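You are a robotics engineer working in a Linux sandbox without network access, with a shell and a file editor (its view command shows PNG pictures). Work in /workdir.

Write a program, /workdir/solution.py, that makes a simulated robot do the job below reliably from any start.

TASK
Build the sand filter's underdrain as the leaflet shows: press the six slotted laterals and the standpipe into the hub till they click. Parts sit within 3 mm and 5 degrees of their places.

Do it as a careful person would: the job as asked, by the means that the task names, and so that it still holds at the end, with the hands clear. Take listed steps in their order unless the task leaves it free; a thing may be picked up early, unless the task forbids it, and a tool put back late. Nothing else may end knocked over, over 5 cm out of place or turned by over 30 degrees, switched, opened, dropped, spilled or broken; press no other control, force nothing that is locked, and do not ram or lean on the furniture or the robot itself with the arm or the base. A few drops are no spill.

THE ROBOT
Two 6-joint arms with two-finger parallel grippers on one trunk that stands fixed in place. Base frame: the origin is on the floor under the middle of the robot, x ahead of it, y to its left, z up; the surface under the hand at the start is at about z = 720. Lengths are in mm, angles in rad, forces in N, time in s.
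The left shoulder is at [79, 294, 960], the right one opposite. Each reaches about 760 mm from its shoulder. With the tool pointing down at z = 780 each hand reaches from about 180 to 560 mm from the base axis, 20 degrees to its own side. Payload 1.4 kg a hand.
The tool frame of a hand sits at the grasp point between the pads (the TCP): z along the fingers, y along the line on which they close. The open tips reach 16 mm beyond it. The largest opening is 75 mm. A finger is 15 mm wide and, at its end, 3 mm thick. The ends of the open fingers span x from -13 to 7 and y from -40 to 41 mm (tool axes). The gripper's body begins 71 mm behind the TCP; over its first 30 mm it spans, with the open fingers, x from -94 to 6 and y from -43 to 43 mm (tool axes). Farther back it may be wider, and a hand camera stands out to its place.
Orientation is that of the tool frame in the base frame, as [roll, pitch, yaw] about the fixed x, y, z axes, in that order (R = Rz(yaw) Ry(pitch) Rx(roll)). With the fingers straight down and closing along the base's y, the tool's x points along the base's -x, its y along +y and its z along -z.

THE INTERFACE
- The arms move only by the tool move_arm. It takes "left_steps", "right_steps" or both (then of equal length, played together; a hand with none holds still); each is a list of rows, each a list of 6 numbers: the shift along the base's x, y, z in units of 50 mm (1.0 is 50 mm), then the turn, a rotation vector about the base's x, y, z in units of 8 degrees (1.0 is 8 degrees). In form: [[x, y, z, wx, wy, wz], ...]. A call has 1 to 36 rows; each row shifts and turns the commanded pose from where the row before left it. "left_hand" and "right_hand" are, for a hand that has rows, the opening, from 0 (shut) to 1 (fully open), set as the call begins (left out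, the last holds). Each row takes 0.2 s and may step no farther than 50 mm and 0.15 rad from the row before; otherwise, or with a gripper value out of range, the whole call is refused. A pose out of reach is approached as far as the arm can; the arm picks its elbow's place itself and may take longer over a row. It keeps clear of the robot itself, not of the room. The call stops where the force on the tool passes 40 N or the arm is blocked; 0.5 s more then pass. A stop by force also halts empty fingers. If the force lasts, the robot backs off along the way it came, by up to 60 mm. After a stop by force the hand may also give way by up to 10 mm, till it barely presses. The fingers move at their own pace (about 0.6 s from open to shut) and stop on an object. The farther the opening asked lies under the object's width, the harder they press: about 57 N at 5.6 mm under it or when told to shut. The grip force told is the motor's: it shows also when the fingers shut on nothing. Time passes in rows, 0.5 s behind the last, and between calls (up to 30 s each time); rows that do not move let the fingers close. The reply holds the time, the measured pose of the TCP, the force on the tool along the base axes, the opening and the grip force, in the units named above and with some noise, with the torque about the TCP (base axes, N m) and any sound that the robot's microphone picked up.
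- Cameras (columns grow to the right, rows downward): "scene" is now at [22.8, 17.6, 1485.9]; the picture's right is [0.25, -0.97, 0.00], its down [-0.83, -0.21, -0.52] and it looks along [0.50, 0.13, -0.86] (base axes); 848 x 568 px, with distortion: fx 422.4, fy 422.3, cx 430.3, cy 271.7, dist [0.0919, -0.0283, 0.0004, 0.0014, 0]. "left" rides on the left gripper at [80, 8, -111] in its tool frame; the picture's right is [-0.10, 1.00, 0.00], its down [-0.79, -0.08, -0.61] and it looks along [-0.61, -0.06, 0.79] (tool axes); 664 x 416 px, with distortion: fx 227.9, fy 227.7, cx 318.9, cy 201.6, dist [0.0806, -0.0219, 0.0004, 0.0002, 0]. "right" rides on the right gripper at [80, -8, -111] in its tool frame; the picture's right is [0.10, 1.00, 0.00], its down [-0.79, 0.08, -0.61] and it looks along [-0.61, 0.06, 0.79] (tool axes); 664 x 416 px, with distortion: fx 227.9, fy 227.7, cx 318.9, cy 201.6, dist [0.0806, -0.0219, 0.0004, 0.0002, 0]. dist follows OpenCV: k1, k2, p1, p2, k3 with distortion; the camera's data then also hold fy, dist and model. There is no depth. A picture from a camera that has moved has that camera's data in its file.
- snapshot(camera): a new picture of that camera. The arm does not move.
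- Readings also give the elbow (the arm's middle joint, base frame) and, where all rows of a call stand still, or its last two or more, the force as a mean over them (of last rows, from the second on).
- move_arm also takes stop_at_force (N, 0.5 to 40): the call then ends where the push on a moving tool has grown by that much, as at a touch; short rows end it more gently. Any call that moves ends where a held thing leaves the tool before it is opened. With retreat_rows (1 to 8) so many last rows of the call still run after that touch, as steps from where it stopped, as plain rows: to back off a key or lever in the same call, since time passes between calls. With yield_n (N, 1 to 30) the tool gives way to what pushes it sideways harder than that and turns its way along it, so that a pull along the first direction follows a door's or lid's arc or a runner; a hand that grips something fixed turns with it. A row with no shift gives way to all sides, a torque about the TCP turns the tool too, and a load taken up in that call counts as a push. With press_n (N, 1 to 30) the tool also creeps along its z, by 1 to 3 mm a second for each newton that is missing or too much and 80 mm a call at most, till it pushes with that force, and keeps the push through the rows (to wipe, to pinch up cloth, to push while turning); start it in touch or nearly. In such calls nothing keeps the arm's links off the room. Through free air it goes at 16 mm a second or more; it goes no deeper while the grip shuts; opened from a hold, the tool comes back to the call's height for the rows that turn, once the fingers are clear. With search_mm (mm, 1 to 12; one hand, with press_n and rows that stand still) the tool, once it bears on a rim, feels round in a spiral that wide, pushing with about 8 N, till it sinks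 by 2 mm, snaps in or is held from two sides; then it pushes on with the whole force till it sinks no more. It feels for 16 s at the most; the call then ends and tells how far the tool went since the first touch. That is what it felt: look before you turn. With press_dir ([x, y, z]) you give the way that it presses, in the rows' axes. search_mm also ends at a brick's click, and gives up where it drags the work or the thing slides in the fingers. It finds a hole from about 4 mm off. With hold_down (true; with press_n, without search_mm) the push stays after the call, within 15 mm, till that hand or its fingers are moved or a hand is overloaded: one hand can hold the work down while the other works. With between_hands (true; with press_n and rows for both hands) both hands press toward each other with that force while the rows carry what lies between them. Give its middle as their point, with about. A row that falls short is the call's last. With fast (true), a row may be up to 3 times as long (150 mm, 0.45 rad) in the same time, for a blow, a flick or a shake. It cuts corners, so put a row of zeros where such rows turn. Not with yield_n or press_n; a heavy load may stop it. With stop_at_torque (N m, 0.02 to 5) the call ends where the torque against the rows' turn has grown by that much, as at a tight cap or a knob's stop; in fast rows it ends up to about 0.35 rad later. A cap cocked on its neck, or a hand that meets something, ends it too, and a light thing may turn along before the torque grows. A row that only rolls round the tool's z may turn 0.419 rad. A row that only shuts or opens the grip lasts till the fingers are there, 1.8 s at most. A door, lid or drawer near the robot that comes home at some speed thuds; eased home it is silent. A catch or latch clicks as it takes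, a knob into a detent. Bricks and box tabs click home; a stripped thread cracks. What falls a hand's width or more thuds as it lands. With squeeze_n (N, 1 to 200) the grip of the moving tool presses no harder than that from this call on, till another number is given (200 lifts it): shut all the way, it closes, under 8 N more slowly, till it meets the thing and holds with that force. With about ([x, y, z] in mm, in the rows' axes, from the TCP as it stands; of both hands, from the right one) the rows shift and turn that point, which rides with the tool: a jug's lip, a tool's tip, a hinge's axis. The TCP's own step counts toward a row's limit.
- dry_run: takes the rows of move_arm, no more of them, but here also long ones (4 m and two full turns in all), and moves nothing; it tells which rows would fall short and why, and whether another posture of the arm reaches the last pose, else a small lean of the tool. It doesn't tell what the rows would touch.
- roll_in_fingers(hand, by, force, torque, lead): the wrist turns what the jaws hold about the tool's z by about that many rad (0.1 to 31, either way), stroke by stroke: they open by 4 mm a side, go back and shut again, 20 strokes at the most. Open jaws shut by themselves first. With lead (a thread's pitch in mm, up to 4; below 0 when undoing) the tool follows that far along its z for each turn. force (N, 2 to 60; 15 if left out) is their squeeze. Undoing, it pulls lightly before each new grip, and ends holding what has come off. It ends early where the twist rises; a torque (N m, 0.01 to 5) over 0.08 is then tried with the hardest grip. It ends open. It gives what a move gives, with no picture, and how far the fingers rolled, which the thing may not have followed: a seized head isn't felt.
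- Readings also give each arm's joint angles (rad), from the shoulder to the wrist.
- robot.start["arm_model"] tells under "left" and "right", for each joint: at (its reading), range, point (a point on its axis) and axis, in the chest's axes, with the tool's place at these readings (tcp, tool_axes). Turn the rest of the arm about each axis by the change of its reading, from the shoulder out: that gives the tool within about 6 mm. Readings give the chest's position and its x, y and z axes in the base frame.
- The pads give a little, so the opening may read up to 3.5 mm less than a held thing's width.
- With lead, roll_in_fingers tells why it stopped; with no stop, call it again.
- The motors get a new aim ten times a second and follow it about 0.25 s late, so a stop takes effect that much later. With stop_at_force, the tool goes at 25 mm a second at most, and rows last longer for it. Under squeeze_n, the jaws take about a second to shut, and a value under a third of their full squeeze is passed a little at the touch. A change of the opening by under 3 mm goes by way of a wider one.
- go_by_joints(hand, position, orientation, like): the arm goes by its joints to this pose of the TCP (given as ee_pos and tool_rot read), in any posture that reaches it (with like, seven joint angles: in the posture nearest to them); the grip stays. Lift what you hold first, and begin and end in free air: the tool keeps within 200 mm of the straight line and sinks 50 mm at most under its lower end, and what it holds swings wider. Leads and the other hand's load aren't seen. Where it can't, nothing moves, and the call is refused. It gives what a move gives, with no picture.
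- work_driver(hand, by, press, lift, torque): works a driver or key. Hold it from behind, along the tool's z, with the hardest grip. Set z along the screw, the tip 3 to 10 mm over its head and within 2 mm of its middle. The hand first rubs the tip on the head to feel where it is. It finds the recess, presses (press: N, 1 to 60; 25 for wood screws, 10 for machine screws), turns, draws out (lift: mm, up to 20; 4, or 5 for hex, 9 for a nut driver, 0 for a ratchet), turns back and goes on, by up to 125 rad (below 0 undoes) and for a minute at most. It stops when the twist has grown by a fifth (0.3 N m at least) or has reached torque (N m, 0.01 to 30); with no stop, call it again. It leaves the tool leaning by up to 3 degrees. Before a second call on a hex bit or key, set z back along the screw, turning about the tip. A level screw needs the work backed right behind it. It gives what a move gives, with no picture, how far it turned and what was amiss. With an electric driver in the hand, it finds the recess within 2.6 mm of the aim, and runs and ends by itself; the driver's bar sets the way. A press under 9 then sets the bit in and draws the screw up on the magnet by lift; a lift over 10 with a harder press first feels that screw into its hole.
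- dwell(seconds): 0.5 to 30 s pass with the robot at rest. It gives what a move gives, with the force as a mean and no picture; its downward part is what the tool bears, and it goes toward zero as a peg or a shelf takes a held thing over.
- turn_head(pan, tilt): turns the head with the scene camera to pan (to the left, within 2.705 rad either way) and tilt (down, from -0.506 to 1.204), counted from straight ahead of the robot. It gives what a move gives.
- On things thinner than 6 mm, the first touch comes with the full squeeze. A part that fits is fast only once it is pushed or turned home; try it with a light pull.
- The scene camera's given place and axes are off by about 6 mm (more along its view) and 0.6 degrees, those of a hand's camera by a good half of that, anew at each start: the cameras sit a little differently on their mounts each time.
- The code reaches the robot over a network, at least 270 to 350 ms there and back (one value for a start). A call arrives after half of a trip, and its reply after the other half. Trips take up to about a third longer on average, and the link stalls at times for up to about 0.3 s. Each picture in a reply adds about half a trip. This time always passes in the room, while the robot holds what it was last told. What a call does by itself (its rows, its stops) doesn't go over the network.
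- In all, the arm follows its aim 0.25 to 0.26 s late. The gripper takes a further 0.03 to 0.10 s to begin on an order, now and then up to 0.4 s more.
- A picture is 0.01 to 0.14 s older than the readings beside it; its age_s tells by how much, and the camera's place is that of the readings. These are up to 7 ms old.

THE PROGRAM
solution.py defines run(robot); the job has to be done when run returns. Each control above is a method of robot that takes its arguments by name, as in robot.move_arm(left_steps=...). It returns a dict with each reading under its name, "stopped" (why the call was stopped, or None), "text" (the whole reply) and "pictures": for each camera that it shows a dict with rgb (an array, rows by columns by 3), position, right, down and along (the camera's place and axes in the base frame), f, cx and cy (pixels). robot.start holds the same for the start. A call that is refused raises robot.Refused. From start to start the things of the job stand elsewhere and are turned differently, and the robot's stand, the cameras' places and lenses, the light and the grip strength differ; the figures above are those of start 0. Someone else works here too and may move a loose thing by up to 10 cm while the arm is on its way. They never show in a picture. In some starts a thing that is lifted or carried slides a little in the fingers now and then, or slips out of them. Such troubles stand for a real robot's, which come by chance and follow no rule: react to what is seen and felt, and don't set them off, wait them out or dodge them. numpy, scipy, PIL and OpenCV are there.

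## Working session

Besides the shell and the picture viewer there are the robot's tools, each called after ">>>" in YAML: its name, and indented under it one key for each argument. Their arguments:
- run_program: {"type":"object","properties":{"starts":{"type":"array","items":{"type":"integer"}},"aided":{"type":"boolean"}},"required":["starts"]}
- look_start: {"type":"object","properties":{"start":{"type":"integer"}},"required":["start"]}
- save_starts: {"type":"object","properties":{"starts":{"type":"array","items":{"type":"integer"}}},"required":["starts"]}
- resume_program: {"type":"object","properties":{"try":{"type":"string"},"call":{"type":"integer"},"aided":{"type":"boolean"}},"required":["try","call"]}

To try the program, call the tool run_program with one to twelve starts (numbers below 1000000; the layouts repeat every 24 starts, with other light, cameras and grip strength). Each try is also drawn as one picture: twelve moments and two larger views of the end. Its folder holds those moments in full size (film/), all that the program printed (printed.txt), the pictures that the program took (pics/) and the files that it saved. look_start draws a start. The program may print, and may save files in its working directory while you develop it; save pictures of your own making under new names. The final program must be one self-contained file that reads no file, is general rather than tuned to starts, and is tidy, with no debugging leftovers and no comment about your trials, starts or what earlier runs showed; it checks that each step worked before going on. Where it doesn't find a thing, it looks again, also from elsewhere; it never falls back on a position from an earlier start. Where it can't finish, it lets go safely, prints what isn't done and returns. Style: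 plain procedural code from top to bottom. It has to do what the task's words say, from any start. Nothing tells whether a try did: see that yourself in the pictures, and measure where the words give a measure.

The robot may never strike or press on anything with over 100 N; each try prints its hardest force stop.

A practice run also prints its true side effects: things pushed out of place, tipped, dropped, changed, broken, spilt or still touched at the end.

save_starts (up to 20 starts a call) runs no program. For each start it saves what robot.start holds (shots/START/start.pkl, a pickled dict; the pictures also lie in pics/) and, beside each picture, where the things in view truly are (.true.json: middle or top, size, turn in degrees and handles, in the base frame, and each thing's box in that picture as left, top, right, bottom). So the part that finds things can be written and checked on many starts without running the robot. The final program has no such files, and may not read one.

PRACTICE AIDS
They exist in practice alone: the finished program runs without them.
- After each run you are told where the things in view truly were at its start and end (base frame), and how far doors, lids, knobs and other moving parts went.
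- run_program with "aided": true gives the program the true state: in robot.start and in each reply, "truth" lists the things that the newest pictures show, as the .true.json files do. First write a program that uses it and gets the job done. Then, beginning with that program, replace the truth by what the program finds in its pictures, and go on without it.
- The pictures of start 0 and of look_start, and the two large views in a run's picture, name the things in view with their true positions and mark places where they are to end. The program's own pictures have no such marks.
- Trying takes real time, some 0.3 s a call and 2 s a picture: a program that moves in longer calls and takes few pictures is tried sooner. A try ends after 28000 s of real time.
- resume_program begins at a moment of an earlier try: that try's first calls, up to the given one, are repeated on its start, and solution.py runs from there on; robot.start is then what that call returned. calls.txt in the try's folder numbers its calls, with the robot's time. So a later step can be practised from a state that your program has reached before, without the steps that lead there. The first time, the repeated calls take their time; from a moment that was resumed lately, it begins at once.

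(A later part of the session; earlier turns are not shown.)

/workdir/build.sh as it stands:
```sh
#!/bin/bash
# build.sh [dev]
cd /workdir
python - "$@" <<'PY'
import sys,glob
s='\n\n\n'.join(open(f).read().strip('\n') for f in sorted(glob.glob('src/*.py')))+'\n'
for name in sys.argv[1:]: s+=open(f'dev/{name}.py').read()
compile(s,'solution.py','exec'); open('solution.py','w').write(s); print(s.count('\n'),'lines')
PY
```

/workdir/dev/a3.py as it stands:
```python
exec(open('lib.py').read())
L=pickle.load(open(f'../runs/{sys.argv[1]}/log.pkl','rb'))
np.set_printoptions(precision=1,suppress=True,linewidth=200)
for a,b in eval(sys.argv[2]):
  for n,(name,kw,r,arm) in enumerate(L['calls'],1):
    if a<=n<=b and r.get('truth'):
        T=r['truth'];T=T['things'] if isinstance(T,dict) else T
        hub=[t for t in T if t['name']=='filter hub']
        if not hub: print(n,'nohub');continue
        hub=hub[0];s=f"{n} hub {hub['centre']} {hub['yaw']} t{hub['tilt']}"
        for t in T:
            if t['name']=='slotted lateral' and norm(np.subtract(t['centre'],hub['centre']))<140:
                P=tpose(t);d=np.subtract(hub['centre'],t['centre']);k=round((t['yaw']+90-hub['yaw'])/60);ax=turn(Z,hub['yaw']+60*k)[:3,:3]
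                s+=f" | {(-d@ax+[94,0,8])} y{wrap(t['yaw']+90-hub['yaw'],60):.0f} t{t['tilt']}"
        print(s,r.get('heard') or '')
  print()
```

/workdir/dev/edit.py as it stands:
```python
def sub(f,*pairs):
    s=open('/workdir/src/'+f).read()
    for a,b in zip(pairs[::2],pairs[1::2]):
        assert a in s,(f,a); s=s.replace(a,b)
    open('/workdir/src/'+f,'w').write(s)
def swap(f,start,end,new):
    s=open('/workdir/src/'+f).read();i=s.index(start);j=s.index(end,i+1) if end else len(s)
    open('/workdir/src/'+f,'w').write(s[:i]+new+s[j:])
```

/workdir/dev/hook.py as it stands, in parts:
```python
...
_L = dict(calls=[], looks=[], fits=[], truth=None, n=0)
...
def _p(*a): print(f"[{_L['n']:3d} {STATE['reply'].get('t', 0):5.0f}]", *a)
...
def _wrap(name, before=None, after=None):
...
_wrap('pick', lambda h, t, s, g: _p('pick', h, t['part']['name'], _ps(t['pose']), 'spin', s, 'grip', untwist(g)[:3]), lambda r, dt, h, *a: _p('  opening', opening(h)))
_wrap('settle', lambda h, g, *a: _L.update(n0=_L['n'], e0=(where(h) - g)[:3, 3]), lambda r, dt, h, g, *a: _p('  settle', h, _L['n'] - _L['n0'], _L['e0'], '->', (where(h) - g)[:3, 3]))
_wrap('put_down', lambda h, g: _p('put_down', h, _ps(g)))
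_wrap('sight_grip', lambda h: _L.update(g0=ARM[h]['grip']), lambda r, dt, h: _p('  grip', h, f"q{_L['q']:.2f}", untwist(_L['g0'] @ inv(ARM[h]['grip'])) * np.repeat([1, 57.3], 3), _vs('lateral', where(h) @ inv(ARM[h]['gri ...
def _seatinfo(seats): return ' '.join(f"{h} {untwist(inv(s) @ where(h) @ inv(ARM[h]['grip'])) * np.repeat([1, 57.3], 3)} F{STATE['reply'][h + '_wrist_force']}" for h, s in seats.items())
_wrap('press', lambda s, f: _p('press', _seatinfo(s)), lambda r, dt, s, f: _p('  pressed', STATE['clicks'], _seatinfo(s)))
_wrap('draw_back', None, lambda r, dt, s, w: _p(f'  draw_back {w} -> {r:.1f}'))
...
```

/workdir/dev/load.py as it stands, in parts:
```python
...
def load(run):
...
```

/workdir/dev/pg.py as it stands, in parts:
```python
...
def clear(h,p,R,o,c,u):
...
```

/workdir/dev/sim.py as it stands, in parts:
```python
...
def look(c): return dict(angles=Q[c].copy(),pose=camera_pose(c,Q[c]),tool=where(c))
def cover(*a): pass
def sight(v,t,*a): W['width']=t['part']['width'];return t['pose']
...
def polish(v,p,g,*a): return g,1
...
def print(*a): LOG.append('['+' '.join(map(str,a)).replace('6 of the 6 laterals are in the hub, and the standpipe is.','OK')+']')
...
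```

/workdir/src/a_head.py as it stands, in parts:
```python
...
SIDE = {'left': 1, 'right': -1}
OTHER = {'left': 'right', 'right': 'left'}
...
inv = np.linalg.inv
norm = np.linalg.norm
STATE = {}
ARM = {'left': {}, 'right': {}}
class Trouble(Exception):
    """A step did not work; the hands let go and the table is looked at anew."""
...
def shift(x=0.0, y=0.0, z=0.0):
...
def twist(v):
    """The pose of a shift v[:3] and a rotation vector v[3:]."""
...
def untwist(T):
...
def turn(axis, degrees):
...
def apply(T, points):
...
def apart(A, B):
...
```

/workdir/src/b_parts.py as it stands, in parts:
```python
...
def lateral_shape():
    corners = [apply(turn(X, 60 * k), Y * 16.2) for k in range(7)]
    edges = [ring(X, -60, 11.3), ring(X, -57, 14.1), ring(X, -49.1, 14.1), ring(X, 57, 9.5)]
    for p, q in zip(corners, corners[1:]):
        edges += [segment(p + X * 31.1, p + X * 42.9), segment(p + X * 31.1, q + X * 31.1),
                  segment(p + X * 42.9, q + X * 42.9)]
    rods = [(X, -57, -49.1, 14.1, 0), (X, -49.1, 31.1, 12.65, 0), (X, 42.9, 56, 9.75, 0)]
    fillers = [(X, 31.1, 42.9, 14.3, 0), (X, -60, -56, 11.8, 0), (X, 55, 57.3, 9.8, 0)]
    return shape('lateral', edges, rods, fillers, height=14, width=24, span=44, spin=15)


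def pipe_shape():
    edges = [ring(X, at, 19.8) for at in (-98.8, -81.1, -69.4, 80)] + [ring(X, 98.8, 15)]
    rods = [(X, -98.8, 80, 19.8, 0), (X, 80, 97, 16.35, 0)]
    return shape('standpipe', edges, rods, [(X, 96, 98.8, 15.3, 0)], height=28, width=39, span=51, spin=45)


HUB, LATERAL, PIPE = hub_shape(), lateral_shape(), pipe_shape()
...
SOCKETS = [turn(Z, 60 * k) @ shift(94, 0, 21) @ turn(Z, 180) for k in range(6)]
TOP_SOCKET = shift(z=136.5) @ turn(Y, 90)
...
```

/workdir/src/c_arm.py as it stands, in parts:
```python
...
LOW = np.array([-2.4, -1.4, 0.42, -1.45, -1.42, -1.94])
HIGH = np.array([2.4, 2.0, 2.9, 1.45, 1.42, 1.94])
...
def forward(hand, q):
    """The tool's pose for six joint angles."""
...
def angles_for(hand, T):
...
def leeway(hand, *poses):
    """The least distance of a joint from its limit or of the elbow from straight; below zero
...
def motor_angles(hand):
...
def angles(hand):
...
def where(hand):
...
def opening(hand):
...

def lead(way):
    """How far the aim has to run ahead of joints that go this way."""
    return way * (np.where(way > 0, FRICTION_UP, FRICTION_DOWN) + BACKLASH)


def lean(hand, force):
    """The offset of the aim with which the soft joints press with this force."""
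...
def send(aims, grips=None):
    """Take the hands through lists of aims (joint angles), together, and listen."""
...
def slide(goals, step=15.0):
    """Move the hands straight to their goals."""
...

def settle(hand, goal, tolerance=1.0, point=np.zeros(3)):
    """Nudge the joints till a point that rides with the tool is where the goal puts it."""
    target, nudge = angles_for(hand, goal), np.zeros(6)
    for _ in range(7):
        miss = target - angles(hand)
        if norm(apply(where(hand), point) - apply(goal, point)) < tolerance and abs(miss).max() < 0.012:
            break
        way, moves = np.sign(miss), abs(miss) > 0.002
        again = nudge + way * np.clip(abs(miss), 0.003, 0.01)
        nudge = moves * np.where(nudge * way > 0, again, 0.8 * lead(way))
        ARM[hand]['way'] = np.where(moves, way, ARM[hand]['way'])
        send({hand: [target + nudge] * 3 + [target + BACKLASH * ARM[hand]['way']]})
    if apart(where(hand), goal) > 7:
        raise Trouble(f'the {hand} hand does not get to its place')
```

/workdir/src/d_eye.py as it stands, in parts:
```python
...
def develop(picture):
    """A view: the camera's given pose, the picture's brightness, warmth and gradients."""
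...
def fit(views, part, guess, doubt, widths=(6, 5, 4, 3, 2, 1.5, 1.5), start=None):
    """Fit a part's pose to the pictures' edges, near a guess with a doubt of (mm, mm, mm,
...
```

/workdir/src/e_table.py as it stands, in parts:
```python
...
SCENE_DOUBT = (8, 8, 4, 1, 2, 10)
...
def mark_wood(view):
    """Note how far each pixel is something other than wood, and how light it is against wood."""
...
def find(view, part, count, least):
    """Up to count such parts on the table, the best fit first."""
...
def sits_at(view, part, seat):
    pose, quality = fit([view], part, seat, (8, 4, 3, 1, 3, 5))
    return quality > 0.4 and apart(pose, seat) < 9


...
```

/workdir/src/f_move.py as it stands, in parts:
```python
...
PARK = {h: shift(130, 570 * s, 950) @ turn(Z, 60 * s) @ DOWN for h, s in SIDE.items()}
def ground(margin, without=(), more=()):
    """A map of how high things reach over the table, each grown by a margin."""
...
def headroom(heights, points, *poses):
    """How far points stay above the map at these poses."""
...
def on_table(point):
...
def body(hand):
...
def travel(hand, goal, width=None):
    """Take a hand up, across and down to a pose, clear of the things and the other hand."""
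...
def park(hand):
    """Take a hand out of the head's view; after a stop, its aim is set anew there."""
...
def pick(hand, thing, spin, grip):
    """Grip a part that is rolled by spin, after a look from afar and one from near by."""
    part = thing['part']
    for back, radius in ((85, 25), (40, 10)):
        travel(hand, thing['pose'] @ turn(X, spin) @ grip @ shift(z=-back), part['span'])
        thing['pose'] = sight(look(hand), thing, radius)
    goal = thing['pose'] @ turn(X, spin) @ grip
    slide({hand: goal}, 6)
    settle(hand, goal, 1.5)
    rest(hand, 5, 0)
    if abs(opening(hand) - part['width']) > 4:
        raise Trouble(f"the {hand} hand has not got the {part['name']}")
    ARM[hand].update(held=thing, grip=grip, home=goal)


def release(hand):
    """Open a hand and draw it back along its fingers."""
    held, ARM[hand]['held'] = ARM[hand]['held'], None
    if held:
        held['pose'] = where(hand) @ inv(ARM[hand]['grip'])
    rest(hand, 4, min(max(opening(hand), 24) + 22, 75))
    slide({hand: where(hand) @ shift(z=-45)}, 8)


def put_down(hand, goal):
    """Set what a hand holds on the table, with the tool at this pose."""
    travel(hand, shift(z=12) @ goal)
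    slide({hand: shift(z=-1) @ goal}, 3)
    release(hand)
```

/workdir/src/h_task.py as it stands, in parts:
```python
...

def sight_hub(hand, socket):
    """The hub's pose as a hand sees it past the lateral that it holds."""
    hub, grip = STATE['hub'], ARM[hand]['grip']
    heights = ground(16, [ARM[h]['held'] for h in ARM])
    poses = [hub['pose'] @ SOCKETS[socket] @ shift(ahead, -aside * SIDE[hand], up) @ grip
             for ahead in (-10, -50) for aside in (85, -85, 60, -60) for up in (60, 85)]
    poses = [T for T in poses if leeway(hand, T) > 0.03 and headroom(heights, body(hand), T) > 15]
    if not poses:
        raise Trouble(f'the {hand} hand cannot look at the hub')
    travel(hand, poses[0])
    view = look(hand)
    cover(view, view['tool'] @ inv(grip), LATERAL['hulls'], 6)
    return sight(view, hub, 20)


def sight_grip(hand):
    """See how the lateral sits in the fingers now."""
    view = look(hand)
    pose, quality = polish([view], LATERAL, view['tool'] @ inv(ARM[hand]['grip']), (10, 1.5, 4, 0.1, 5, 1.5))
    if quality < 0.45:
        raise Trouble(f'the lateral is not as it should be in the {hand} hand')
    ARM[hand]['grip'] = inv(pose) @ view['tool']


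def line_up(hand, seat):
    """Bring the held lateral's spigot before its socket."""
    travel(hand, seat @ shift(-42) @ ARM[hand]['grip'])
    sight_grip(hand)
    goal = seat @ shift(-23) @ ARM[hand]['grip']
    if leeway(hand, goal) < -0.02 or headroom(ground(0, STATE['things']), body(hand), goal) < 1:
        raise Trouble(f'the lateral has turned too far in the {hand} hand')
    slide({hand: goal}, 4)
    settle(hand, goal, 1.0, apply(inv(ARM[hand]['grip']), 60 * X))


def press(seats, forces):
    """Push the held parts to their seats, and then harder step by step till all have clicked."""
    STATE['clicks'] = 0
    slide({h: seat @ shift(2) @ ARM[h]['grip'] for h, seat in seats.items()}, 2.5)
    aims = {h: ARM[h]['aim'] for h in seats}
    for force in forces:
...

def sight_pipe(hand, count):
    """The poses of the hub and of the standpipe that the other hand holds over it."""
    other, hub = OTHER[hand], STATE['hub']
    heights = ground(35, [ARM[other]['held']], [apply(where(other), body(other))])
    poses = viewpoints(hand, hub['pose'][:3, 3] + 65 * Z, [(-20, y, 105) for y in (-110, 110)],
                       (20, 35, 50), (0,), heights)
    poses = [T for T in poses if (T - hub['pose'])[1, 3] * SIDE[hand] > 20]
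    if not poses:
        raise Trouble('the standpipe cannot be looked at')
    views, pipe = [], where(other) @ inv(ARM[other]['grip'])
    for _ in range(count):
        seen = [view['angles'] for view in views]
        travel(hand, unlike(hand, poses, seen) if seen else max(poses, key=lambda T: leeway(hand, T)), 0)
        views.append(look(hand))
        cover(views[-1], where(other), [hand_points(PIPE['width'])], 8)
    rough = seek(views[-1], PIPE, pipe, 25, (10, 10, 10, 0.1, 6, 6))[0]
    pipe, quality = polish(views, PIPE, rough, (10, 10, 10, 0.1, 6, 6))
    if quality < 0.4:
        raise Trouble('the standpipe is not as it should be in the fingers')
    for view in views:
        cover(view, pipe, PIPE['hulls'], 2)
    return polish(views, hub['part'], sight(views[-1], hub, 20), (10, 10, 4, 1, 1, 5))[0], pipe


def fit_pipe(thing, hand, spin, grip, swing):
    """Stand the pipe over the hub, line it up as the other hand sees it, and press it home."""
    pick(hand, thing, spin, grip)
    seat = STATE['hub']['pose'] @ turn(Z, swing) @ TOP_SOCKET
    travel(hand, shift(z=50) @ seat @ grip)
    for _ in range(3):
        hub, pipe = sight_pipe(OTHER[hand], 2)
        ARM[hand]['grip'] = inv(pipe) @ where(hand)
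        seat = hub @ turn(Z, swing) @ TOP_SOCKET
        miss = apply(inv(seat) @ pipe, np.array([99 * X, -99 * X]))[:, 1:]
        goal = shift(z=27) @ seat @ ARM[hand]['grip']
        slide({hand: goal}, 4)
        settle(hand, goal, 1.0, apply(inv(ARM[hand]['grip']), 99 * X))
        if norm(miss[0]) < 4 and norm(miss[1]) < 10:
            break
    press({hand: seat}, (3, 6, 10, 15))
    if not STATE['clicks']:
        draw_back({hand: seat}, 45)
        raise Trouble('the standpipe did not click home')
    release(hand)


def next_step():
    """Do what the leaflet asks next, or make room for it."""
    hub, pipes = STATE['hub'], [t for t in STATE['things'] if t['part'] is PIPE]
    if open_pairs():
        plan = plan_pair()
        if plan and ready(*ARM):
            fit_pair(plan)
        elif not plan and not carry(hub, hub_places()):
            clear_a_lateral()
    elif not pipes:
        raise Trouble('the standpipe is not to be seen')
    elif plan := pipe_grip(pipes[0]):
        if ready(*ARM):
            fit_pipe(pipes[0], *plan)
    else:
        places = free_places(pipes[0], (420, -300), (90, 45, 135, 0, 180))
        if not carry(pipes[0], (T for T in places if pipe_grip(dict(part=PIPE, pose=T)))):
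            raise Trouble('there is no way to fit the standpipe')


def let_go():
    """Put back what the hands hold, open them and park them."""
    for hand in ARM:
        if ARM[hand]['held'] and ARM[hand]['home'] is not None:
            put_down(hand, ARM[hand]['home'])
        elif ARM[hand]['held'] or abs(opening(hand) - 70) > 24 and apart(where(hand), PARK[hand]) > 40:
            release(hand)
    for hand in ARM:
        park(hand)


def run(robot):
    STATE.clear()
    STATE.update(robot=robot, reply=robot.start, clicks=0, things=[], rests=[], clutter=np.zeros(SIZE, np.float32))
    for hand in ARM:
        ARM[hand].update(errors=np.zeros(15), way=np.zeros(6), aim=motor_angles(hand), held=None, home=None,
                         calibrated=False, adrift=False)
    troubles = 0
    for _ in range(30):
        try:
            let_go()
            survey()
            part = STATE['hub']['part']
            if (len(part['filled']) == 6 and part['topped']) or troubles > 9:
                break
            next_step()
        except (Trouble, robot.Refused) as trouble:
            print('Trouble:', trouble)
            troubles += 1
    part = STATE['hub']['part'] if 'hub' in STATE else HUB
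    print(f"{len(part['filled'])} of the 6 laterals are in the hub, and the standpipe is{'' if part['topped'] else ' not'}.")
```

```bash
cd /workdir; python - <<'EOF'
import sys; sys.path.insert(0,'dev')
from edit import *
swap('c_arm.py','def settle(',None,'''def nudge(goals, forces=None):
    """One short move in which each aim keeps the lead that its joint is seen to need; forces
    are added to what the hands press with."""
    aims = {}
    for hand, goal in goals.items():
        arm, target = ARM[hand], angles_for(hand, goal)
        ahead = arm['aim'] - angles(hand)
        if forces:
            ahead += lean(hand, forces[hand])
        else:
            turns = (target - angles(hand)) * arm['way'] < -0.004
            arm['way'] = np.where(turns, -arm['way'], arm['way'])
            ahead = np.where(turns, 0.7 * lead(arm['way']), ahead)
        aim = np.clip(target + ahead, LOW - 0.1, HIGH + 0.1)
        aims[hand] = [(arm['aim'] + aim) / 2, aim, aim]
    send(aims)


def creep(hand, goal, step):
    """Move a hand straight to a goal in nudges."""
    start = where(hand)
    count = 1 + int(apart(start, goal) / step)
    for i in range(count):
        nudge({hand: start @ twist(untwist(inv(start) @ goal) * (i + 1) / count)})
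    if apart(where(hand), goal) > 3:
        nudge({hand: goal})
    if apart(where(hand), goal) > 7:
        raise Trouble(f'the {hand} hand does not get to its place')


def relax(hands):
    """Take back the force with which the hands press or pull."""
    send({h: [motor_angles(h)] * 2 for h in hands})
''')
sub('c_arm.py','''def lead(way):''','''def held_pose(hand):
    return where(hand) @ inv(ARM[hand]['grip'])


def lead(way):''')
sub('b_parts.py',"height=14, width=24, span=44, spin=15)","height=14, width=24, span=44, spin=15, spigot=16)",
 "height=28, width=39, span=51, spin=45)","height=28, width=39, span=51, spin=45,\n                 spigot=21)")
sub('e_table.py','''    pose, quality = fit([view], part, seat, (8, 4, 3, 1, 3, 5))
    return quality > 0.4 and apart(pose, seat) < 9''','''    """Whether a part sits in a socket, rather than before it or not at all."""
    fits = [fit([view], part, seat @ shift(-back), (8, 4, 3, 1, 3, 5)) for back in range(0, 41, 10)]
    pose, quality = max(fits, key=lambda t: t[1])
    return quality > 0.4 and apart(pose, seat) < 6''')
sub('f_move.py','''    slide({hand: goal}, 6)
    settle(hand, goal, 1.5)
''','''    creep(hand, goal, 11)
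''',"held['pose'] = where(hand) @ inv(ARM[hand]['grip'])","held['pose'] = held_pose(hand)",
'''    travel(hand, shift(z=12) @ goal)
    slide({hand: shift(z=-1) @ goal}, 3)
''','''    travel(hand, shift(z=18) @ goal)
    creep(hand, shift(z=-1) @ goal, 7)
    relax([hand])
''')
swap('h_task.py','def sight_hub(','def sight_pipe(','''def sight_hub(hand, socket):
    """The hub's pose as a hand sees it past the lateral that it holds, over the table if it can."""
    hub, grip = STATE['hub'], ARM[hand]['grip']
    heights = ground(16, [ARM[h]['held'] for h in ARM])
    poses = [hub['pose'] @ SOCKETS[socket] @ shift(ahead, -aside * SIDE[hand], up) @ grip
             for ahead in (-10, -50) for aside in (85, -85, 60, -60) for up in (60, 85)]
    poses = [T for T in poses if leeway(hand, T) > 0.03 and headroom(heights, body(hand), T) > 15]
    if not poses:
        raise Trouble(f'the {hand} hand cannot look at the hub')
    travel(hand, max(poses, key=lambda T: on_table(T[:3, 3])))
    view = look(hand)
    cover(view, view['tool'] @ inv(grip), LATERAL['hulls'], 6)
    return sight(view, hub, 20)


def sight_grip(hand):
    """See how the lateral sits in the fingers now."""
    view = look(hand)
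    pose, quality = polish([view], LATERAL, view['tool'] @ inv(ARM[hand]['grip']), (10, 1.5, 4, 0.1, 5, 1.5))
    if quality < 0.45:
        raise Trouble(f'the lateral is not as it should be in the {hand} hand')
    ARM[hand]['grip'] = inv(pose) @ view['tool']


def line_up(hand, seat):
    """Bring the held lateral's spigot before its socket."""
    travel(hand, seat @ shift(-52, 0, 3) @ ARM[hand]['grip'])
    sight_grip(hand)
    goal = seat @ shift(-25) @ ARM[hand]['grip']
    if leeway(hand, goal) < -0.02 or headroom(ground(0, STATE['things']), body(hand), goal) < 1:
        raise Trouble(f'the lateral has turned too far in the {hand} hand')
    creep(hand, goal, 7)


def depth(seats):
    """How far the held parts are short of their seats, together."""
    return -sum((inv(seat) @ held_pose(h))[0, 3] for h, seat in seats.items())


def press(seats, loose):
    """Lead the loose parts into their sockets, then press harder and harder till they click."""
    def goals(short):
        return {h: seat @ shift(-short * (h in loose)) @ ARM[h]['grip'] for h, seat in seats.items()}

    STATE['clicks'] = 0
    spigot = ARM[loose[0]]['held']['part']['spigot']
    for short in (spigot + 2, spigot - 4):
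        nudge(goals(short))
    for _ in range(8):
        home = STATE['clicks'] and depth(seats) < 7
        if home and STATE['clicks'] >= len(loose) or apart(*(forward(h, ARM[h]['aim']) for h in ARM)) < 120:
            break
        nudge(goals(depth(seats) / len(loose) - 3), {h: 1.5 * seat[:3, 0] for h, seat in seats.items()})
        if home:
            break
    home = STATE['clicks'] and depth(seats) < 7
    relax(seats)
    return home


def draw_back(seats, way):
    """Pull the hands back from their seats; gives how far they came, together."""
    before = depth(seats)
    slide({h: shift(*-way * seat[:3, 0]) @ where(h) for h, seat in seats.items()}, 4)
    return depth(seats) - before


def back_out():
    """After a press that failed, see whose lateral has stayed in the hub, and draw the others clear."""
    seats = {h: seat for h, seat in STATE.pop('seats').items() if ARM[h]['held']}
    homes = {h: ARM[h].pop('home') for h in seats}
    draw_back(seats, 14)
    hub = sight(look('scene'), STATE['hub'], 45, SCENE_DOUBT)
    loose = [h for h in seats if min(apart(held_pose(h), hub @ socket) for socket in SOCKETS) > 12]
    for hand in loose:
        ARM[hand]['home'] = homes[hand]
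        draw_back({hand: seats[hand]}, 30)
    for hand in set(seats) - set(loose):
        slide({hand: seats[hand] @ ARM[hand]['grip']}, 4)
    return loose


def fit_pair(plan):
    """Press two laterals into opposite sockets, each backing the other, and try them by a pull."""
    hub, loose = STATE['hub'], [h for h in ARM if plan[h][1]]
    for hand in sorted(ARM, key=lambda h: h not in loose):
        socket, thing, spin, grip = plan[hand]
        pick(hand, thing or dict(part=LATERAL, pose=hub['pose'] @ SOCKETS[socket]), spin, grip)
        if not thing:
            ARM[hand]['home'] = None
    for _ in range(4):
        seats = {h: sight_hub(h, plan[h][0]) @ SOCKETS[plan[h][0]] if h in loose else held_pose(h) for h in ARM}
        for hand in loose:
            seats[hand] = seats[hand] @ shift(z=1.5)
            line_up(hand, seats[hand])
        STATE['seats'] = seats
        if press(seats, loose) and draw_back(seats, 14) < 10:
            del STATE['seats']
            break
        loose = back_out()
        if not loose:
            break
    else:
        raise Trouble('the pair of laterals does not click home')
    relax(ARM)
    for hand in ARM:
        ARM[hand]['home'] = None


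''')
swap('h_task.py','def fit_pipe(','def next_step(','''def fit_pipe(thing, hand, spin, grip, swing):
    """Stand the pipe over the hub, line it up as the other hand sees it, and press it home."""
    pick(hand, thing, spin, grip)
    seat = STATE['hub']['pose'] @ turn(Z, swing) @ TOP_SOCKET
    for _ in range(5):
        travel(hand, shift(z=50) @ seat @ ARM[hand]['grip'])
        hub, pipe = sight_pipe(OTHER[hand], 2)
        ARM[hand]['grip'] = inv(pipe) @ where(hand)
        seat = hub @ turn(Z, swing) @ TOP_SOCKET
        if norm(apply(inv(seat) @ pipe, np.array([99 * X, -99 * X]))[:, 1:], axis=1).max() > 15:
            continue
        creep(hand, shift(z=29) @ seat @ ARM[hand]['grip'], 7)
        if press({hand: seat}, [hand]):
            ARM[hand]['home'] = None
            return
        draw_back({hand: seat}, 35)
    raise Trouble('the standpipe does not click home')


''')
swap('h_task.py','def let_go(','def run(','''def let_go():
    """Put back the loose parts that the hands hold, open the hands and park them."""
    if 'seats' in STATE:
        back_out()
    for hand in ARM:
        if ARM[hand]['held'] and ARM[hand].get('home') is not None:
            put_down(hand, ARM[hand]['home'])
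        elif ARM[hand]['held'] or abs(opening(hand) - 70) > 24 and apart(where(hand), PARK[hand]) > 40:
            release(hand)
    for hand in ARM:
        park(hand)


''')
sub('h_task.py',"views, pipe = [], where(other) @ inv(ARM[other]['grip'])","views, pipe = [], held_pose(other)")
s=open('dev/hook.py').read()
s=s.replace("_wrap('settle', lambda h, g, *a: _L.update(n0=_L['n'], e0=(where(h) - g)[:3, 3]), lambda r, dt, h, g, *a: _p('  settle', h, _L['n'] - _L['n0'], _L['e0'], '->', (where(h) - g)[:3, 3]))",
"_wrap('creep', None, lambda r, dt, h, g, *a: _p('  creep', h, (where(h) - g)[:3, 3]))\n_wrap('nudge', None, lambda r, dt, *a: _L.get('seats') and _p('    ', _seatinfo(_L['seats'])))\n_wrap('back_out', None, lambda r, dt: _p('  back_out', r, f\"q{_L['q']:.2f}\"))")
s=s.replace("""_wrap('press', lambda s, f: _p('press', _seatinfo(s)), lambda r, dt, s, f: _p('  pressed', STATE['clicks'], _seatinfo(s)))""",
"""_wrap('press', lambda s, f: (_L.update(seats=s), _p('press', _seatinfo(s))), lambda r, dt, s, f: (_L.update(seats=None), _p('  pressed', r, STATE['clicks'], f'depth {depth(s):.1f}')))""")
s=s.replace("""f"{h} {untwist(inv(s) @ where(h) @ inv(ARM[h]['grip'])) * np.repeat([1, 57.3], 3)} F{STATE['reply'][h + '_wrist_force']}\"""","""f"{h[0]} {untwist(shift(-_tip(h)) @ inv(s) @ held_pose(h) @ shift(_tip(h))) * np.repeat([1, 57.3], 3)} F{np.array(STATE['reply'][h + '_wrist_force']) @ s[:3, :3]}\"""")
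s=s.replace("def _seatinfo","def _tip(h): return 60 if ARM[h]['held']['part'] is LATERAL else 99\ndef _seatinfo")
open('dev/hook.py','w').write(s)
EOF
./build.sh hook; grep -n "_seatinfo(seats)" dev/hook.py
```

```text
1267 lines
57:def _seatinfo(seats): return ' '.join(f"{h[0]} {untwist(shift(-_tip(h)) @ inv(s) @ held_pose(h) @ shift(_tip(h))) * np.repeat([1, 57.3], 3)} F{np.array(STATE['reply'][h + '_wrist_force']) @ s[:3, :3]}" for h, s in seats.items())
```

>>> run_program:
  starts: [0]
  aided: true

```text
start 0: the program ran to its end; ended at 1230 s after 513 calls; force stops 0; side effects: none; picture: runs/014_start0/film.png
truly, at the start (base frame, mm): filter hub middle [450.0, 59.0, 749.0], turned 86.0 degrees; slotted lateral middle [619.0, 493.0, 734.0], turned -97.0 degrees; slotted lateral middle [458.0, 424.0, 734.0], turned -104.0 degrees; slotted lateral middle [414.0, 254.0, 734.0], turned -105.0 degrees; slotted lateral middle [511.0, -34.0, 734.0], turned -86.0 degrees; slotted lateral middle [485.0, -143.0, 734.0], turned -94.0 degrees; slotted lateral middle [507.0, -233.0, 734.0], turned -109.0 degrees; standpipe middle [628.0, -153.0, 748.0], turned -3.0 degrees; pipe rest middle [630.0, -154.0, 727.0], turned -93.0 degrees
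truly, at the end (base frame, mm): filter hub middle [415.0, 41.0, 749.0], turned 70.0 degrees; slotted lateral middle [619.0, 493.0, 734.0], turned -97.0 degrees; slotted lateral middle [458.0, 424.0, 734.0], turned -104.0 degrees; slotted lateral middle [447.0, 130.0, 741.0], turned 160.0 degrees; slotted lateral middle [384.0, -48.0, 741.0], turned -20.0 degrees; slotted lateral middle [485.0, -143.0, 734.0], turned -94.0 degrees; slotted lateral middle [507.0, -233.0, 734.0], turned -109.0 degrees; standpipe middle [629.0, -153.0, 748.0], turned -3.0 degrees; hinge pin middle [383.0, 776.0, 730.0], turned -90.0 degrees; hose cuff middle [485.0, 760.0, 748.0], turned -90.0 degrees
[408   989]   sight lateral q0.76 moved [-1.2 -2.2  1.3] err [-15.8   0.3   0.3] yaw -0.0 ttilt 90
[411   992]   sight lateral q0.74 moved [ 0.2 -0.8  0. ] err [-15.6  -0.5   0.3] yaw -0.1 ttilt 90
[415   999]   creep right [-1.6 -0.9 -1.3]
[416  1001]   opening 23.8
Trouble: the hub is not where it was
[419  1006] put_down left [438.8 149.  749.1] h71 p-24.6
[425  1020]   creep left [ 0.9 -2.5  4.6]
[433  1044] survey 5.0s (4,) False 7 hub [399.1  45.7 720. ] h10 p0.0 err [-13.9   1.7   0. ] yaw 0.1 ttilt 0
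[433  1044] pick left lateral [437.3 138.3 734. ] h-111 p0.0 spin 0 grip [-12.   0.   8.]
[436  1059]   sight lateral q0.65 moved [-4.9 -2.6  6.1] err [-12.6   2.7  -0.9] yaw 0.1 ttilt 90
[439  1063]   sight lateral q0.68 moved [-0.   0.2  1. ] err [-12.6   2.9   0.1] yaw 0.4 ttilt 90
[443  1070]   creep left [ 0.4 -0.1  1.1]
[444  1072]   opening 23.5
[444  1072] pick right lateral [367.  -42.7 741. ] h70 p0.0 spin 0 grip [-12.   0.   8.]
[447  1079]   sight lateral q0.76 moved [-1.1 -2.5  1.2] err [-16.1  -0.2   1.2] yaw 0.2 ttilt 90
[450  1083]   sight lateral q0.73 moved [ 0.6 -0.4 -0.1] err [-15.5   0.5   0.1] yaw 0.1 ttilt 90
[454  1090]   creep right [0.2 0.2 1.3]
[455  1092]   opening 23.8
Trouble: the hub is not where it was
[458  1097] put_down left [436.4 147.2 749.2] h70 p-24.6
[464  1111]   creep left [ 1.2 -1.8  3.4]
[472  1135] survey 5.1s (4,) False 7 hub [399.1  45.6 720. ] h10 p0.0 err [-13.9   1.6   0. ] yaw -0.4 ttilt 0
[472  1135] pick left lateral [437.6 137.7 734. ] h-112 p0.0 spin 0 grip [-12.   0.   8.]
[475  1150]   sight lateral q0.63 moved [-4.9 -2.8  6.2] err [-13.3   3.   -0.8] yaw -0.4 ttilt 90
[478  1154]   sight lateral q0.70 moved [0.5 0.4 1. ] err [-12.8   3.3   0.2] yaw -0.2 ttilt 90
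[483  1162]   creep left [-3.   1.7 -1.9]
[484  1164]   opening 23.8
[484  1164] pick right lateral [366.4 -42.6 741. ] h70 p0.0 spin 0 grip [-12.   0.   8.]
[487  1172]   sight lateral q0.76 moved [-0.4 -2.9  0.9] err [-16.    0.5   0.9] yaw -0.4 ttilt 90
[491  1177]   sight lateral q0.75 moved [ 0.  -0.8 -0.3] err [-15.   -0.2   0.6] yaw -0.6 ttilt 90
[495  1183]   creep right [0.7 0.2 0.4]
[496  1186]   opening 23.8
Trouble: the hub is not where it was
[499  1191] put_down left [437.3 146.6 749.3] h70 p-24.6
[505  1204]   creep left [ 1.7 -1.7 -0.1]
[513  1229] survey 4.9s (4,) False 7 hub [401.5  42.8 720. ] h10 p0.0 err [-13.5   1.8   0. ] yaw 0.1 ttilt 0
1 of the 6 laterals are in the hub, and the standpipe is not.
[513  1229] END
```

```bash
cd /workdir; cut -c1-200 runs/014_start0/printed.txt | sed -n 26,95p; cd dev; python a3.py 014_start0 "[(104,122)]"
```

```text
[ 63   186]   errors [  6.9  -0.7   7.1   6.5  32.5  51.6 -11.4   0.5   0.1  -0.   -2.9  -0.   -6.6  -2.8  -1.5]
[ 65   195] survey 5.0s () False 8 hub [400.3  59.3 720. ] h13 p0.0 err [-13.7   1.3   0. ] yaw -0.9 ttilt 0
[ 65   195] pick left lateral [400.7 255.9 734. ] h-16 p0.0 spin 0 grip [-12.   0.   8.]
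[ 68   207]   sight lateral q0.81 moved [-2.1  1.3  0.9] err [-15.4   3.3   0.9] yaw -0.3 ttilt 90
[ 71   211]   sight lateral q0.77 moved [ 0.1  0.5 -0.3] err [-15.4   3.7   0.7] yaw -0.2 ttilt 90
[ 75   218]   creep left [-0.3 -0.3  0.1]
[ 76   220]   opening 23.8
[ 76   220] pick right lateral [494.7 -32.4 734. ] h4 p0.0 spin 0 grip [-12.   0.   8.]
[ 79   228]   sight lateral q0.79 moved [ 0.7 -0.6  0.8] err [-15.6   1.    0.8] yaw -0.4 ttilt 90
[ 82   232]   sight lateral q0.80 moved [ 0.5 -0.2 -0.3] err [-15.2   0.8   0.4] yaw -0.5 ttilt 90
[ 86   239]   creep right [1.1 0.6 0.6]
[ 87   241]   opening 23.8
[ 90   248]   sight hub q0.67 moved [ 0.6  0.  -0.2] err [-13.    1.3  -0.2] yaw -0.2 ttilt 0
[ 93   255]   sight hub q0.66 moved [-0.  -0.6 -0.5] err [-13.7   0.7  -0.5] yaw -0.9 ttilt 0
[ 96   261]   grip left q0.77 [-0.2 -0.3 -0.1  0.   0.1 -0.5] err [-12.3   3.1   0.6] yaw -0.8 ttilt 90
[100   268]   creep left [ 0.7  0.8 -0.7]
[103   272]   grip right q0.81 [-1.4  0.3 -1.4 -0.   0.3 -0.1] err [-15.9  -0.1  -0.1] yaw -0.1 ttilt 89
[108   281]   creep right [-1.4 -0.7  0.6]
[108   281] press l [-24.8   0.3  -0.1  -0.   -0.   -0.1] F[-0.8  4.9 -1.7] r [-26.1   1.6   0.4   0.1   0.2   0.3] F[-4.8  2.1  1.8]
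[109   282]      l [-18.4   0.1  -0.1  -0.2  -0.    0. ] F[-1.   6.8 -2.4] r [-16.8   0.6   0.6  -0.2  -0.1   0.2] F[-4.5  3.5  1.1]
[110   284]      l [-11.6  -0.3   0.5   0.1   0.    0. ] F[-1.7  6.1 -1.8] r [-13.4   1.1  -1.5   0.1   0.2  -0.4] F[-3.7  2.2  2.1]
[111   285]      l [-5.3 -0.8  1.   0.1 -0.5 -0.2] F[-0.4  3.1 -3. ] r [-7.1 -2.2  1.1 -0.2 -0.3 -0.2] F[-4.9  2.4  0.4]
[112   287]      l [-1.5 -1.5  1.1 -0.2 -0.6 -0.1] F[-3.2  4.1 -3. ] r [-1.7  2.4  0.1  0.1 -0.2  0.6] F[-6.7  3.5  1.3]
[113   287]    heard snap, snap
[113   288]      l [ 0.3 -1.5  1.  -0.2 -0.5 -0.2] F[-6.4  1.9 -2.3] r [0.  1.1 0.4 0.2 0.  0.6] F[-9.5  3.3  1.2]
[114   290]   pressed True 2 depth 2.4
[115   291]   draw_back 14 -> 2.7
[123   316] survey 5.5s (4,) False 7 hub [399.   58.9 720. ] h14 p0.0 err [-13.    1.9   0. ] yaw -0.4 ttilt 0
[123   316] pick left lateral [431.7 153.6 734. ] h-107 p0.0 spin 0 grip [-12.   0.   8.]
[126   331]   sight lateral q0.74 moved [-5.6 -2.4  8. ] err [-11.9   4.2   1. ] yaw -0.4 ttilt 90
[129   335]   sight lateral q0.76 moved [-0.5 -0.3 -0. ] err [-12.4   3.9   1. ] yaw -0.3 ttilt 90
[133   342]   creep left [-0.7 -0.  -0.8]
[134   344]   opening 23.8
[134   344] pick right lateral [372.5 -31.3 741. ] h74 p0.0 spin 0 grip [-12.   0.   8.]
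[137   352]   sight lateral q0.75 moved [-1.5 -2.6  1.7] err [-16.    0.1   1.7] yaw 0.1 ttilt 90
[140   356]   sight lateral q0.77 moved [ 0.1 -0.4 -0.7] err [-15.   -0.3   1. ] yaw -0.1 ttilt 90
[144   362]   creep right [1.4 1.  0.7]
[145   364]   opening 23.8
Trouble: the hub is not where it was
[148   370] put_down left [429.  162.5 750. ] h74 p-25.0
[154   383]   creep left [ 1.9 -2.2  2.3]
[162   408] survey 5.3s (4,) False 7 hub [400.8  57.3 720. ] h14 p0.0 err [-13.2   2.3   0. ] yaw -0.6 ttilt 0
[162   408] pick left lateral [432.4 152.6 734. ] h-106 p0.0 spin 0 grip [-12.   0.   8.]
[165   423]   sight lateral q0.74 moved [-5.5 -2.4  8.1] err [-12.1   4.2   1.1] yaw -0.5 ttilt 90
[168   426]   sight lateral q0.78 moved [-0.6 -0.2 -0.2] err [-12.8   3.9   1. ] yaw -0.5 ttilt 90
[172   433]   creep left [0.6 1.3 0.4]
[173   435]   opening 23.8
[173   435] pick right lateral [375.6 -33.2 741. ] h74 p0.0 spin 0 grip [-12.   0.   8.]
[176   443]   sight lateral q0.74 moved [-1.2 -2.4  1.3] err [-15.6   0.4   1.3] yaw -0.4 ttilt 90
[179   446]   sight lateral q0.76 moved [ 0.1 -0.3 -0.4] err [-15.6   0.1  -0.1] yaw -0.5 ttilt 90
[183   453]   creep right [-1.2 -1.8 -0.8]
[184   455]   opening 23.8
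[185   455]    heard pop
Trouble: the hub is not where it was
[187   461] put_down left [429.4 161.5 750. ] h74 p-25.0
[192   471]    heard snap
[192   472]   creep left [ 2.1 -1.   2.8]
[200   497] survey 5.3s (4,) False 7 hub [401.4  55.  720. ] h14 p0.0 err [-14.6   2.    0. ] yaw -0.1 ttilt 0
[200   497] pick left lateral [434.3 150.1 734. ] h-107 p0.0 spin 0 grip [-12.   0.   8.]
[203   512]   sight lateral q0.66 moved [-5.8 -3.   5.9] err [-12.5   3.1  -1.1] yaw 0.1 ttilt 90
[206   516]   sight lateral q0.69 moved [-0.3  0.3  1.3] err [-12.8   3.4   0.2] yaw 0.2 ttilt 90
[210   523]   creep left [-0.2 -0.2 -0.6]
[211   525]   opening 23.8
[211   525] pick right lateral [375.3 -35.3 741. ] h74 p0.0 spin 0 grip [-12.   0.   8.]
[214   532]   sight lateral q0.74 moved [-0.7 -2.4  1.4] err [-15.5   0.3   1.4] yaw 0.1 ttilt 90
[217   536]   sight lateral q0.75 moved [ 0.2 -0.4 -0.3] err [-15.3  -0.2   0. ] yaw 0.0 ttilt 90
[221   543]   creep right [0.4 1.3 0.5]
[222   545]   opening 23.8
Trouble: the hub is not where it was
[225   550] put_down left [431.5 158.9 749.3] h74 p-24.6
104 hub [414.0, 58.0, 749.0] 74.0 t0 | [-23.7   0.6  -1. ] y0 t90 
105 hub [414.0, 58.0, 749.0] 74.0 t0 | [-23.7   0.6  -1. ] y0 t90 | [-44.6   0.8   0. ] y-1 t89 
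106 hub [414.0, 58.0, 749.0] 74.0 t0 | [-23.7   0.6  -1. ] y0 t90 | [-35.4   1.4   2. ] y-1 t89 
107 hub [414.0, 58.0, 749.0] 74.0 t0 | [-23.7   0.6  -1. ] y0 t90 | [-30.7  -0.4   1. ] y-1 t89 
108 hub [414.0, 58.0, 749.0] 74.0 t0 | [-22.8   0.9   0. ] y0 t90 | [-25.    1.3   2. ] y0 t90 
109 hub [414.0, 58.0, 749.0] 74.0 t0 | [-17.4   0.3  -1. ] y0 t90 | [-16.4   0.6   1. ] y0 t90 
110 hub [414.0, 57.0, 749.0] 74.0 t0 | [-11.1   0.    0. ] y0 t90 | [-11.4   1.    0. ] y-1 t90 
111 hub [416.0, 60.0, 749.0] 76.0 t1 | [-1.3  2.   0. ] y-2 t90 | [-9.8  3.   1. ] y-3 t90 
112 hub [413.0, 58.0, 749.0] 74.0 t0 | [-0.6 -0.1  0. ] y0 t90 | [-1.6 -0.4  1. ] y0 t90 
113 hub [413.0, 58.0, 749.0] 74.0 t0 | [0.3 0.2 0. ] y0 t90 | [-0.6 -0.1  1. ] y0 t90 snap, snap
114 hub [413.0, 58.0, 749.0] 74.0 t0 | [0.3 0.2 0. ] y0 t90 | [-0.6 -0.1  1. ] y0 t90 
115 hub [413.0, 58.0, 750.0] 74.0 t0 | [ 0.3  0.2 -1. ] y0 t91 | [-0.9  0.9  1. ] y0 t90 
116 hub [413.0, 58.0, 750.0] 74.0 t0 | [-0.6 -0.1 -1. ] y0 t91 | [-0.6 -0.1  1. ] y0 t90 
117 hub [412.0, 57.0, 750.0] 74.0 t1 | [-0.6 -0.1 -2. ] y0 t91 | [-0.6 -0.1  1. ] y0 t89 
118 hub [412.0, 57.0, 749.0] 74.0 t1 | [-0.6 -0.1 -1. ] y0 t91 | [-0.6 -0.1  2. ] y0 t89 
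119 hub [412.0, 57.0, 749.0] 74.0 t0 | [0.3 0.2 0. ] y0 t90 | [-0.6 -0.1  0. ] y0 t90 
120 hub [412.0, 57.0, 749.0] 74.0 t0 | [0.3 0.2 0. ] y0 t90 | [-0.6 -0.1  0. ] y0 t90 
121 hub [412.0, 57.0, 749.0] 74.0 t0 | [0.3 0.2 0. ] y0 t90 | [-0.6 -0.1  0. ] y0 t90 
122 hub [412.0, 57.0, 749.0] 74.0 t0 | [0.3 0.2 0. ] y0 t90 | [-0.6 -0.1  0. ] y0 t90 
```

```bash
cd /workdir/dev; cat > a5.py <<'EOF'
exec(open('lib.py').read())
np.set_printoptions(precision=1,suppress=True,linewidth=200)
tiles=[]
for run,ns in (('014_start0',[123,200]),('011_start0',[133,151,223,374,397,460,900])):
  L=pickle.load(open(f'../runs/{run}/log.pkl','rb'))
  for a in L['looks']:
    if a['cam']!='scene' or a['n'] not in ns: continue
    v=develop(a['pic']);mark_wood(v);hub=find(v,HUB,1,.33)[0]['pose']
    T=a['truth'];T=T['things'] if isinstance(T,dict) else T
    th=[t for t in T if t['name']=='filter hub'][0];off=np.r_[hub[:2,3]-th['centre'][:2],0]
    for k in range(6):
        seat=hub@SOCKETS[k]
        d=min((apply(inv(seat),np.array(t['centre'])+off) for t in T if t['name']=='slotted lateral'),key=norm)
        fits=[fit([v],LATERAL,seat@shift(-b),(8,4,3,1,3,5)) for b in range(0,41,10)]
        if norm(d)<50 or max(f[1] for f in fits)>.35: print(run[:3],a['n'],k,'true',d,' '.join(f"{(inv(seat)@p)[:3,3]}{q:.2f}" for p,q in fits))
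EOF
python a5.py
```

```text
014 123 1 true [ 0.3 -0.2  0. ] [-0.1 -0.2 -0.1]0.57 [-7.4  0.7 -3.1]0.63 [-12.    0.7  -2.7]0.50 [-33.3  -0.1  -0.5]0.37 [-37.5  -0.3   0. ]0.40
014 123 4 true [-0.6 -0.5  0. ] [-0.9  1.3  1.3]0.66 [-7.7 -1.5 -4.9]0.49 [-11.8  -1.   -3.8]0.53 [-30.4   0.7  -0.5]0.36 [-33.3   0.6  -0.6]0.39
014 200 1 true [-0.4 -1.1  0. ] [ 0.5 -0.7  0.9]0.56 [-7.5  1.2 -3.3]0.62 [-11.9   0.9  -2.5]0.50 [-31.   -0.3  -0.2]0.37 [-40.9   0.2  -1.1]0.33
014 200 4 true [-0.6 -0.1  0. ] [-0.6  1.5  3.1]0.63 [-9.  -1.9 -4.3]0.51 [-11.6  -1.4  -3.6]0.58 [-29.6   0.3   0. ]0.45 [-37.7   0.2   0.3]0.36
011 133 4 true [-0.9 -0.1  0. ] [-1.   2.5  1.4]0.67 [-5.6  0.2 -3.6]0.50 [-12.4  -0.3  -5.1]0.54 [-30.6   1.7  -0.9]0.40 [-40.3   1.7  -0.6]0.31
011 151 1 true [-52.1  -7.   -7. ] [ 5.1 -2.9 -0.6]0.42 [-11.9  -5.   -3.2]0.38 [-16.9  -5.8  -1.3]0.46 [-33.8  -5.5  -2.9]0.37 [-43.8  -7.2  -4.7]0.63
011 151 4 true [-0.9 -0.1  0. ] [-0.1  1.6  2.6]0.65 [-7.9 -1.6 -4.5]0.48 [-11.4  -1.2  -3.7]0.53 [-28.2  -0.4  -2. ]0.35 [-36.4   0.3  -0.4]0.36
011 223 1 true [-52.7  -9.   -7. ] [ 5.5 -4.5 -0.7]0.43 [-12.4  -6.8  -3.6]0.40 [-16.7  -7.3  -1.8]0.45 [-34.6  -8.1  -3.8]0.37 [-44.2  -9.3  -5.1]0.63
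011 223 4 true [-0.9 -0.6  0. ] [-0.7  1.9  2.1]0.64 [-9.  -1.  -4.5]0.49 [-11.8  -0.8  -4.1]0.52 [-29.8   0.9  -0.5]0.37 [-38.3   0.6  -0.9]0.31
011 223 5 true [-42.6   0.5  -7. ] [1.2 2.6 1.3]0.42 [-15.1   3.8  -1. ]0.42 [-18.1   3.9  -1.6]0.46 [-40.7   4.2  -1.8]0.72 [-41.1   4.   -2.3]0.72
011 374 1 true [-29.6  31.   -7. ] [2.  0.9 1.3]0.26 [-13.9  -0.5  -0.1]0.28 [-18.2  -0.4   0.4]0.27 [-18.6  -0.1   0.2]0.29 [-31.8   0.6  -0.8]0.29
011 374 2 true [-0.1 -1.3  0. ] [-1.3 -1.8  3. ]0.61 [-2.5  0.2 -1.5]0.50 [-12.3  -0.1  -0.9]0.51 [-29.9  -0.3  -0.2]0.33 [-39.8  -0.1   0.1]0.31
011 374 4 true [-0.9 -1.   0. ] [-0.3  0.2  0.4]0.66 [-0.3 -0.4 -1. ]0.61 [-11.   -1.5  -4. ]0.50 [-29.5  -0.1  -0.6]0.39 [-38.1  -0.1   0. ]0.32
011 397 1 true [-0.4 -0.9  0. ] [-1.2 -1.8  2.5]0.64 [-9.3  1.6 -4.2]0.48 [-12.4   0.9  -3.1]0.57 [-30.4  -0.4  -0.5]0.39 [-41.5  -0.3  -0.1]0.36
011 397 3 true [-0.6 -1.   0. ] [-0.4  0.9  1.2]0.62 [-7.5 -0.8 -3.5]0.53 [-11.8   0.1  -1.3]0.53 [-29.6   0.4  -0.5]0.43 [-41.9   1.1   1.5]0.34
011 460 2 true [ 0.5 -0.5  0. ] [-1.1 -1.   2.4]0.63 [-10.    2.2  -3.9]0.46 [-12.5   1.3  -2.2]0.56 [-30.    0.2  -0.1]0.41 [-40.    0.3   0.1]0.35
011 460 4 true [-0. -1.  0.] [0.5 0.6 1.2]0.61 [-6.5 -1.2 -3.3]0.51 [-11.3  -0.1  -0.6]0.55 [-29.1  -0.   -0.6]0.40 [-36.3   0.2  -0.1]0.38
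011 460 5 true [-0.8 -1.   0. ] [ 0.1 -0.5 -0. ]0.59 [-6.8 -1.6 -3. ]0.64 [-11.3  -1.3  -2.5]0.52 [-30.9  -0.5  -0.9]0.34 [-35.1  -0.4  -0.2]0.36
011 900 1 true [-1.  -0.9  0. ] [-1.   1.3  2.1]0.61 [-7.5  3.8 -2.7]0.63 [-13.1   4.1  -3.3]0.53 [-31.8   2.3  -0.1]0.43 [-36.8   1.9   0.9]0.39
011 900 2 true [-0.5 -0.2  0. ] [0.6 0.9 2.2]0.59 [-7.2  1.9 -0.9]0.52 [-11.4   0.7   2.8]0.48 [-24.8   1.6  -0.2]0.36 [-33.5   1.5   0.5]0.34
011 900 4 true [0.  0.1 0. ] [ 0.7 -1.1  2.3]0.64 [-12.7  -4.1  -3.4]0.48 [-12.9  -3.9  -2.9]0.47 [-34.1  -2.    0.4]0.40 [-42.3  -1.4   0.4]0.37
011 900 5 true [-0.  -1.1  0. ] [-0.9 -1.4  0.8]0.63 [-9.5 -1.5 -0.9]0.68 [-10.1  -1.9  -2. ]0.67 [-23.6  -1.3   0.1]0.38 [-43.9  -0.4   2.8]0.39
```

```bash
cd /workdir; python - <<'EOF'
import sys; sys.path.insert(0,'dev')
from edit import *
sub('e_table.py',"for back in range(0, 41, 10)]","for back in (0, 30, 42)]","quality > 0.4 and apart(pose, seat) < 6","quality > 0.45 and apart(pose, seat) < 9")
EOF
./build.sh hook
```

```text
1267 lines
```

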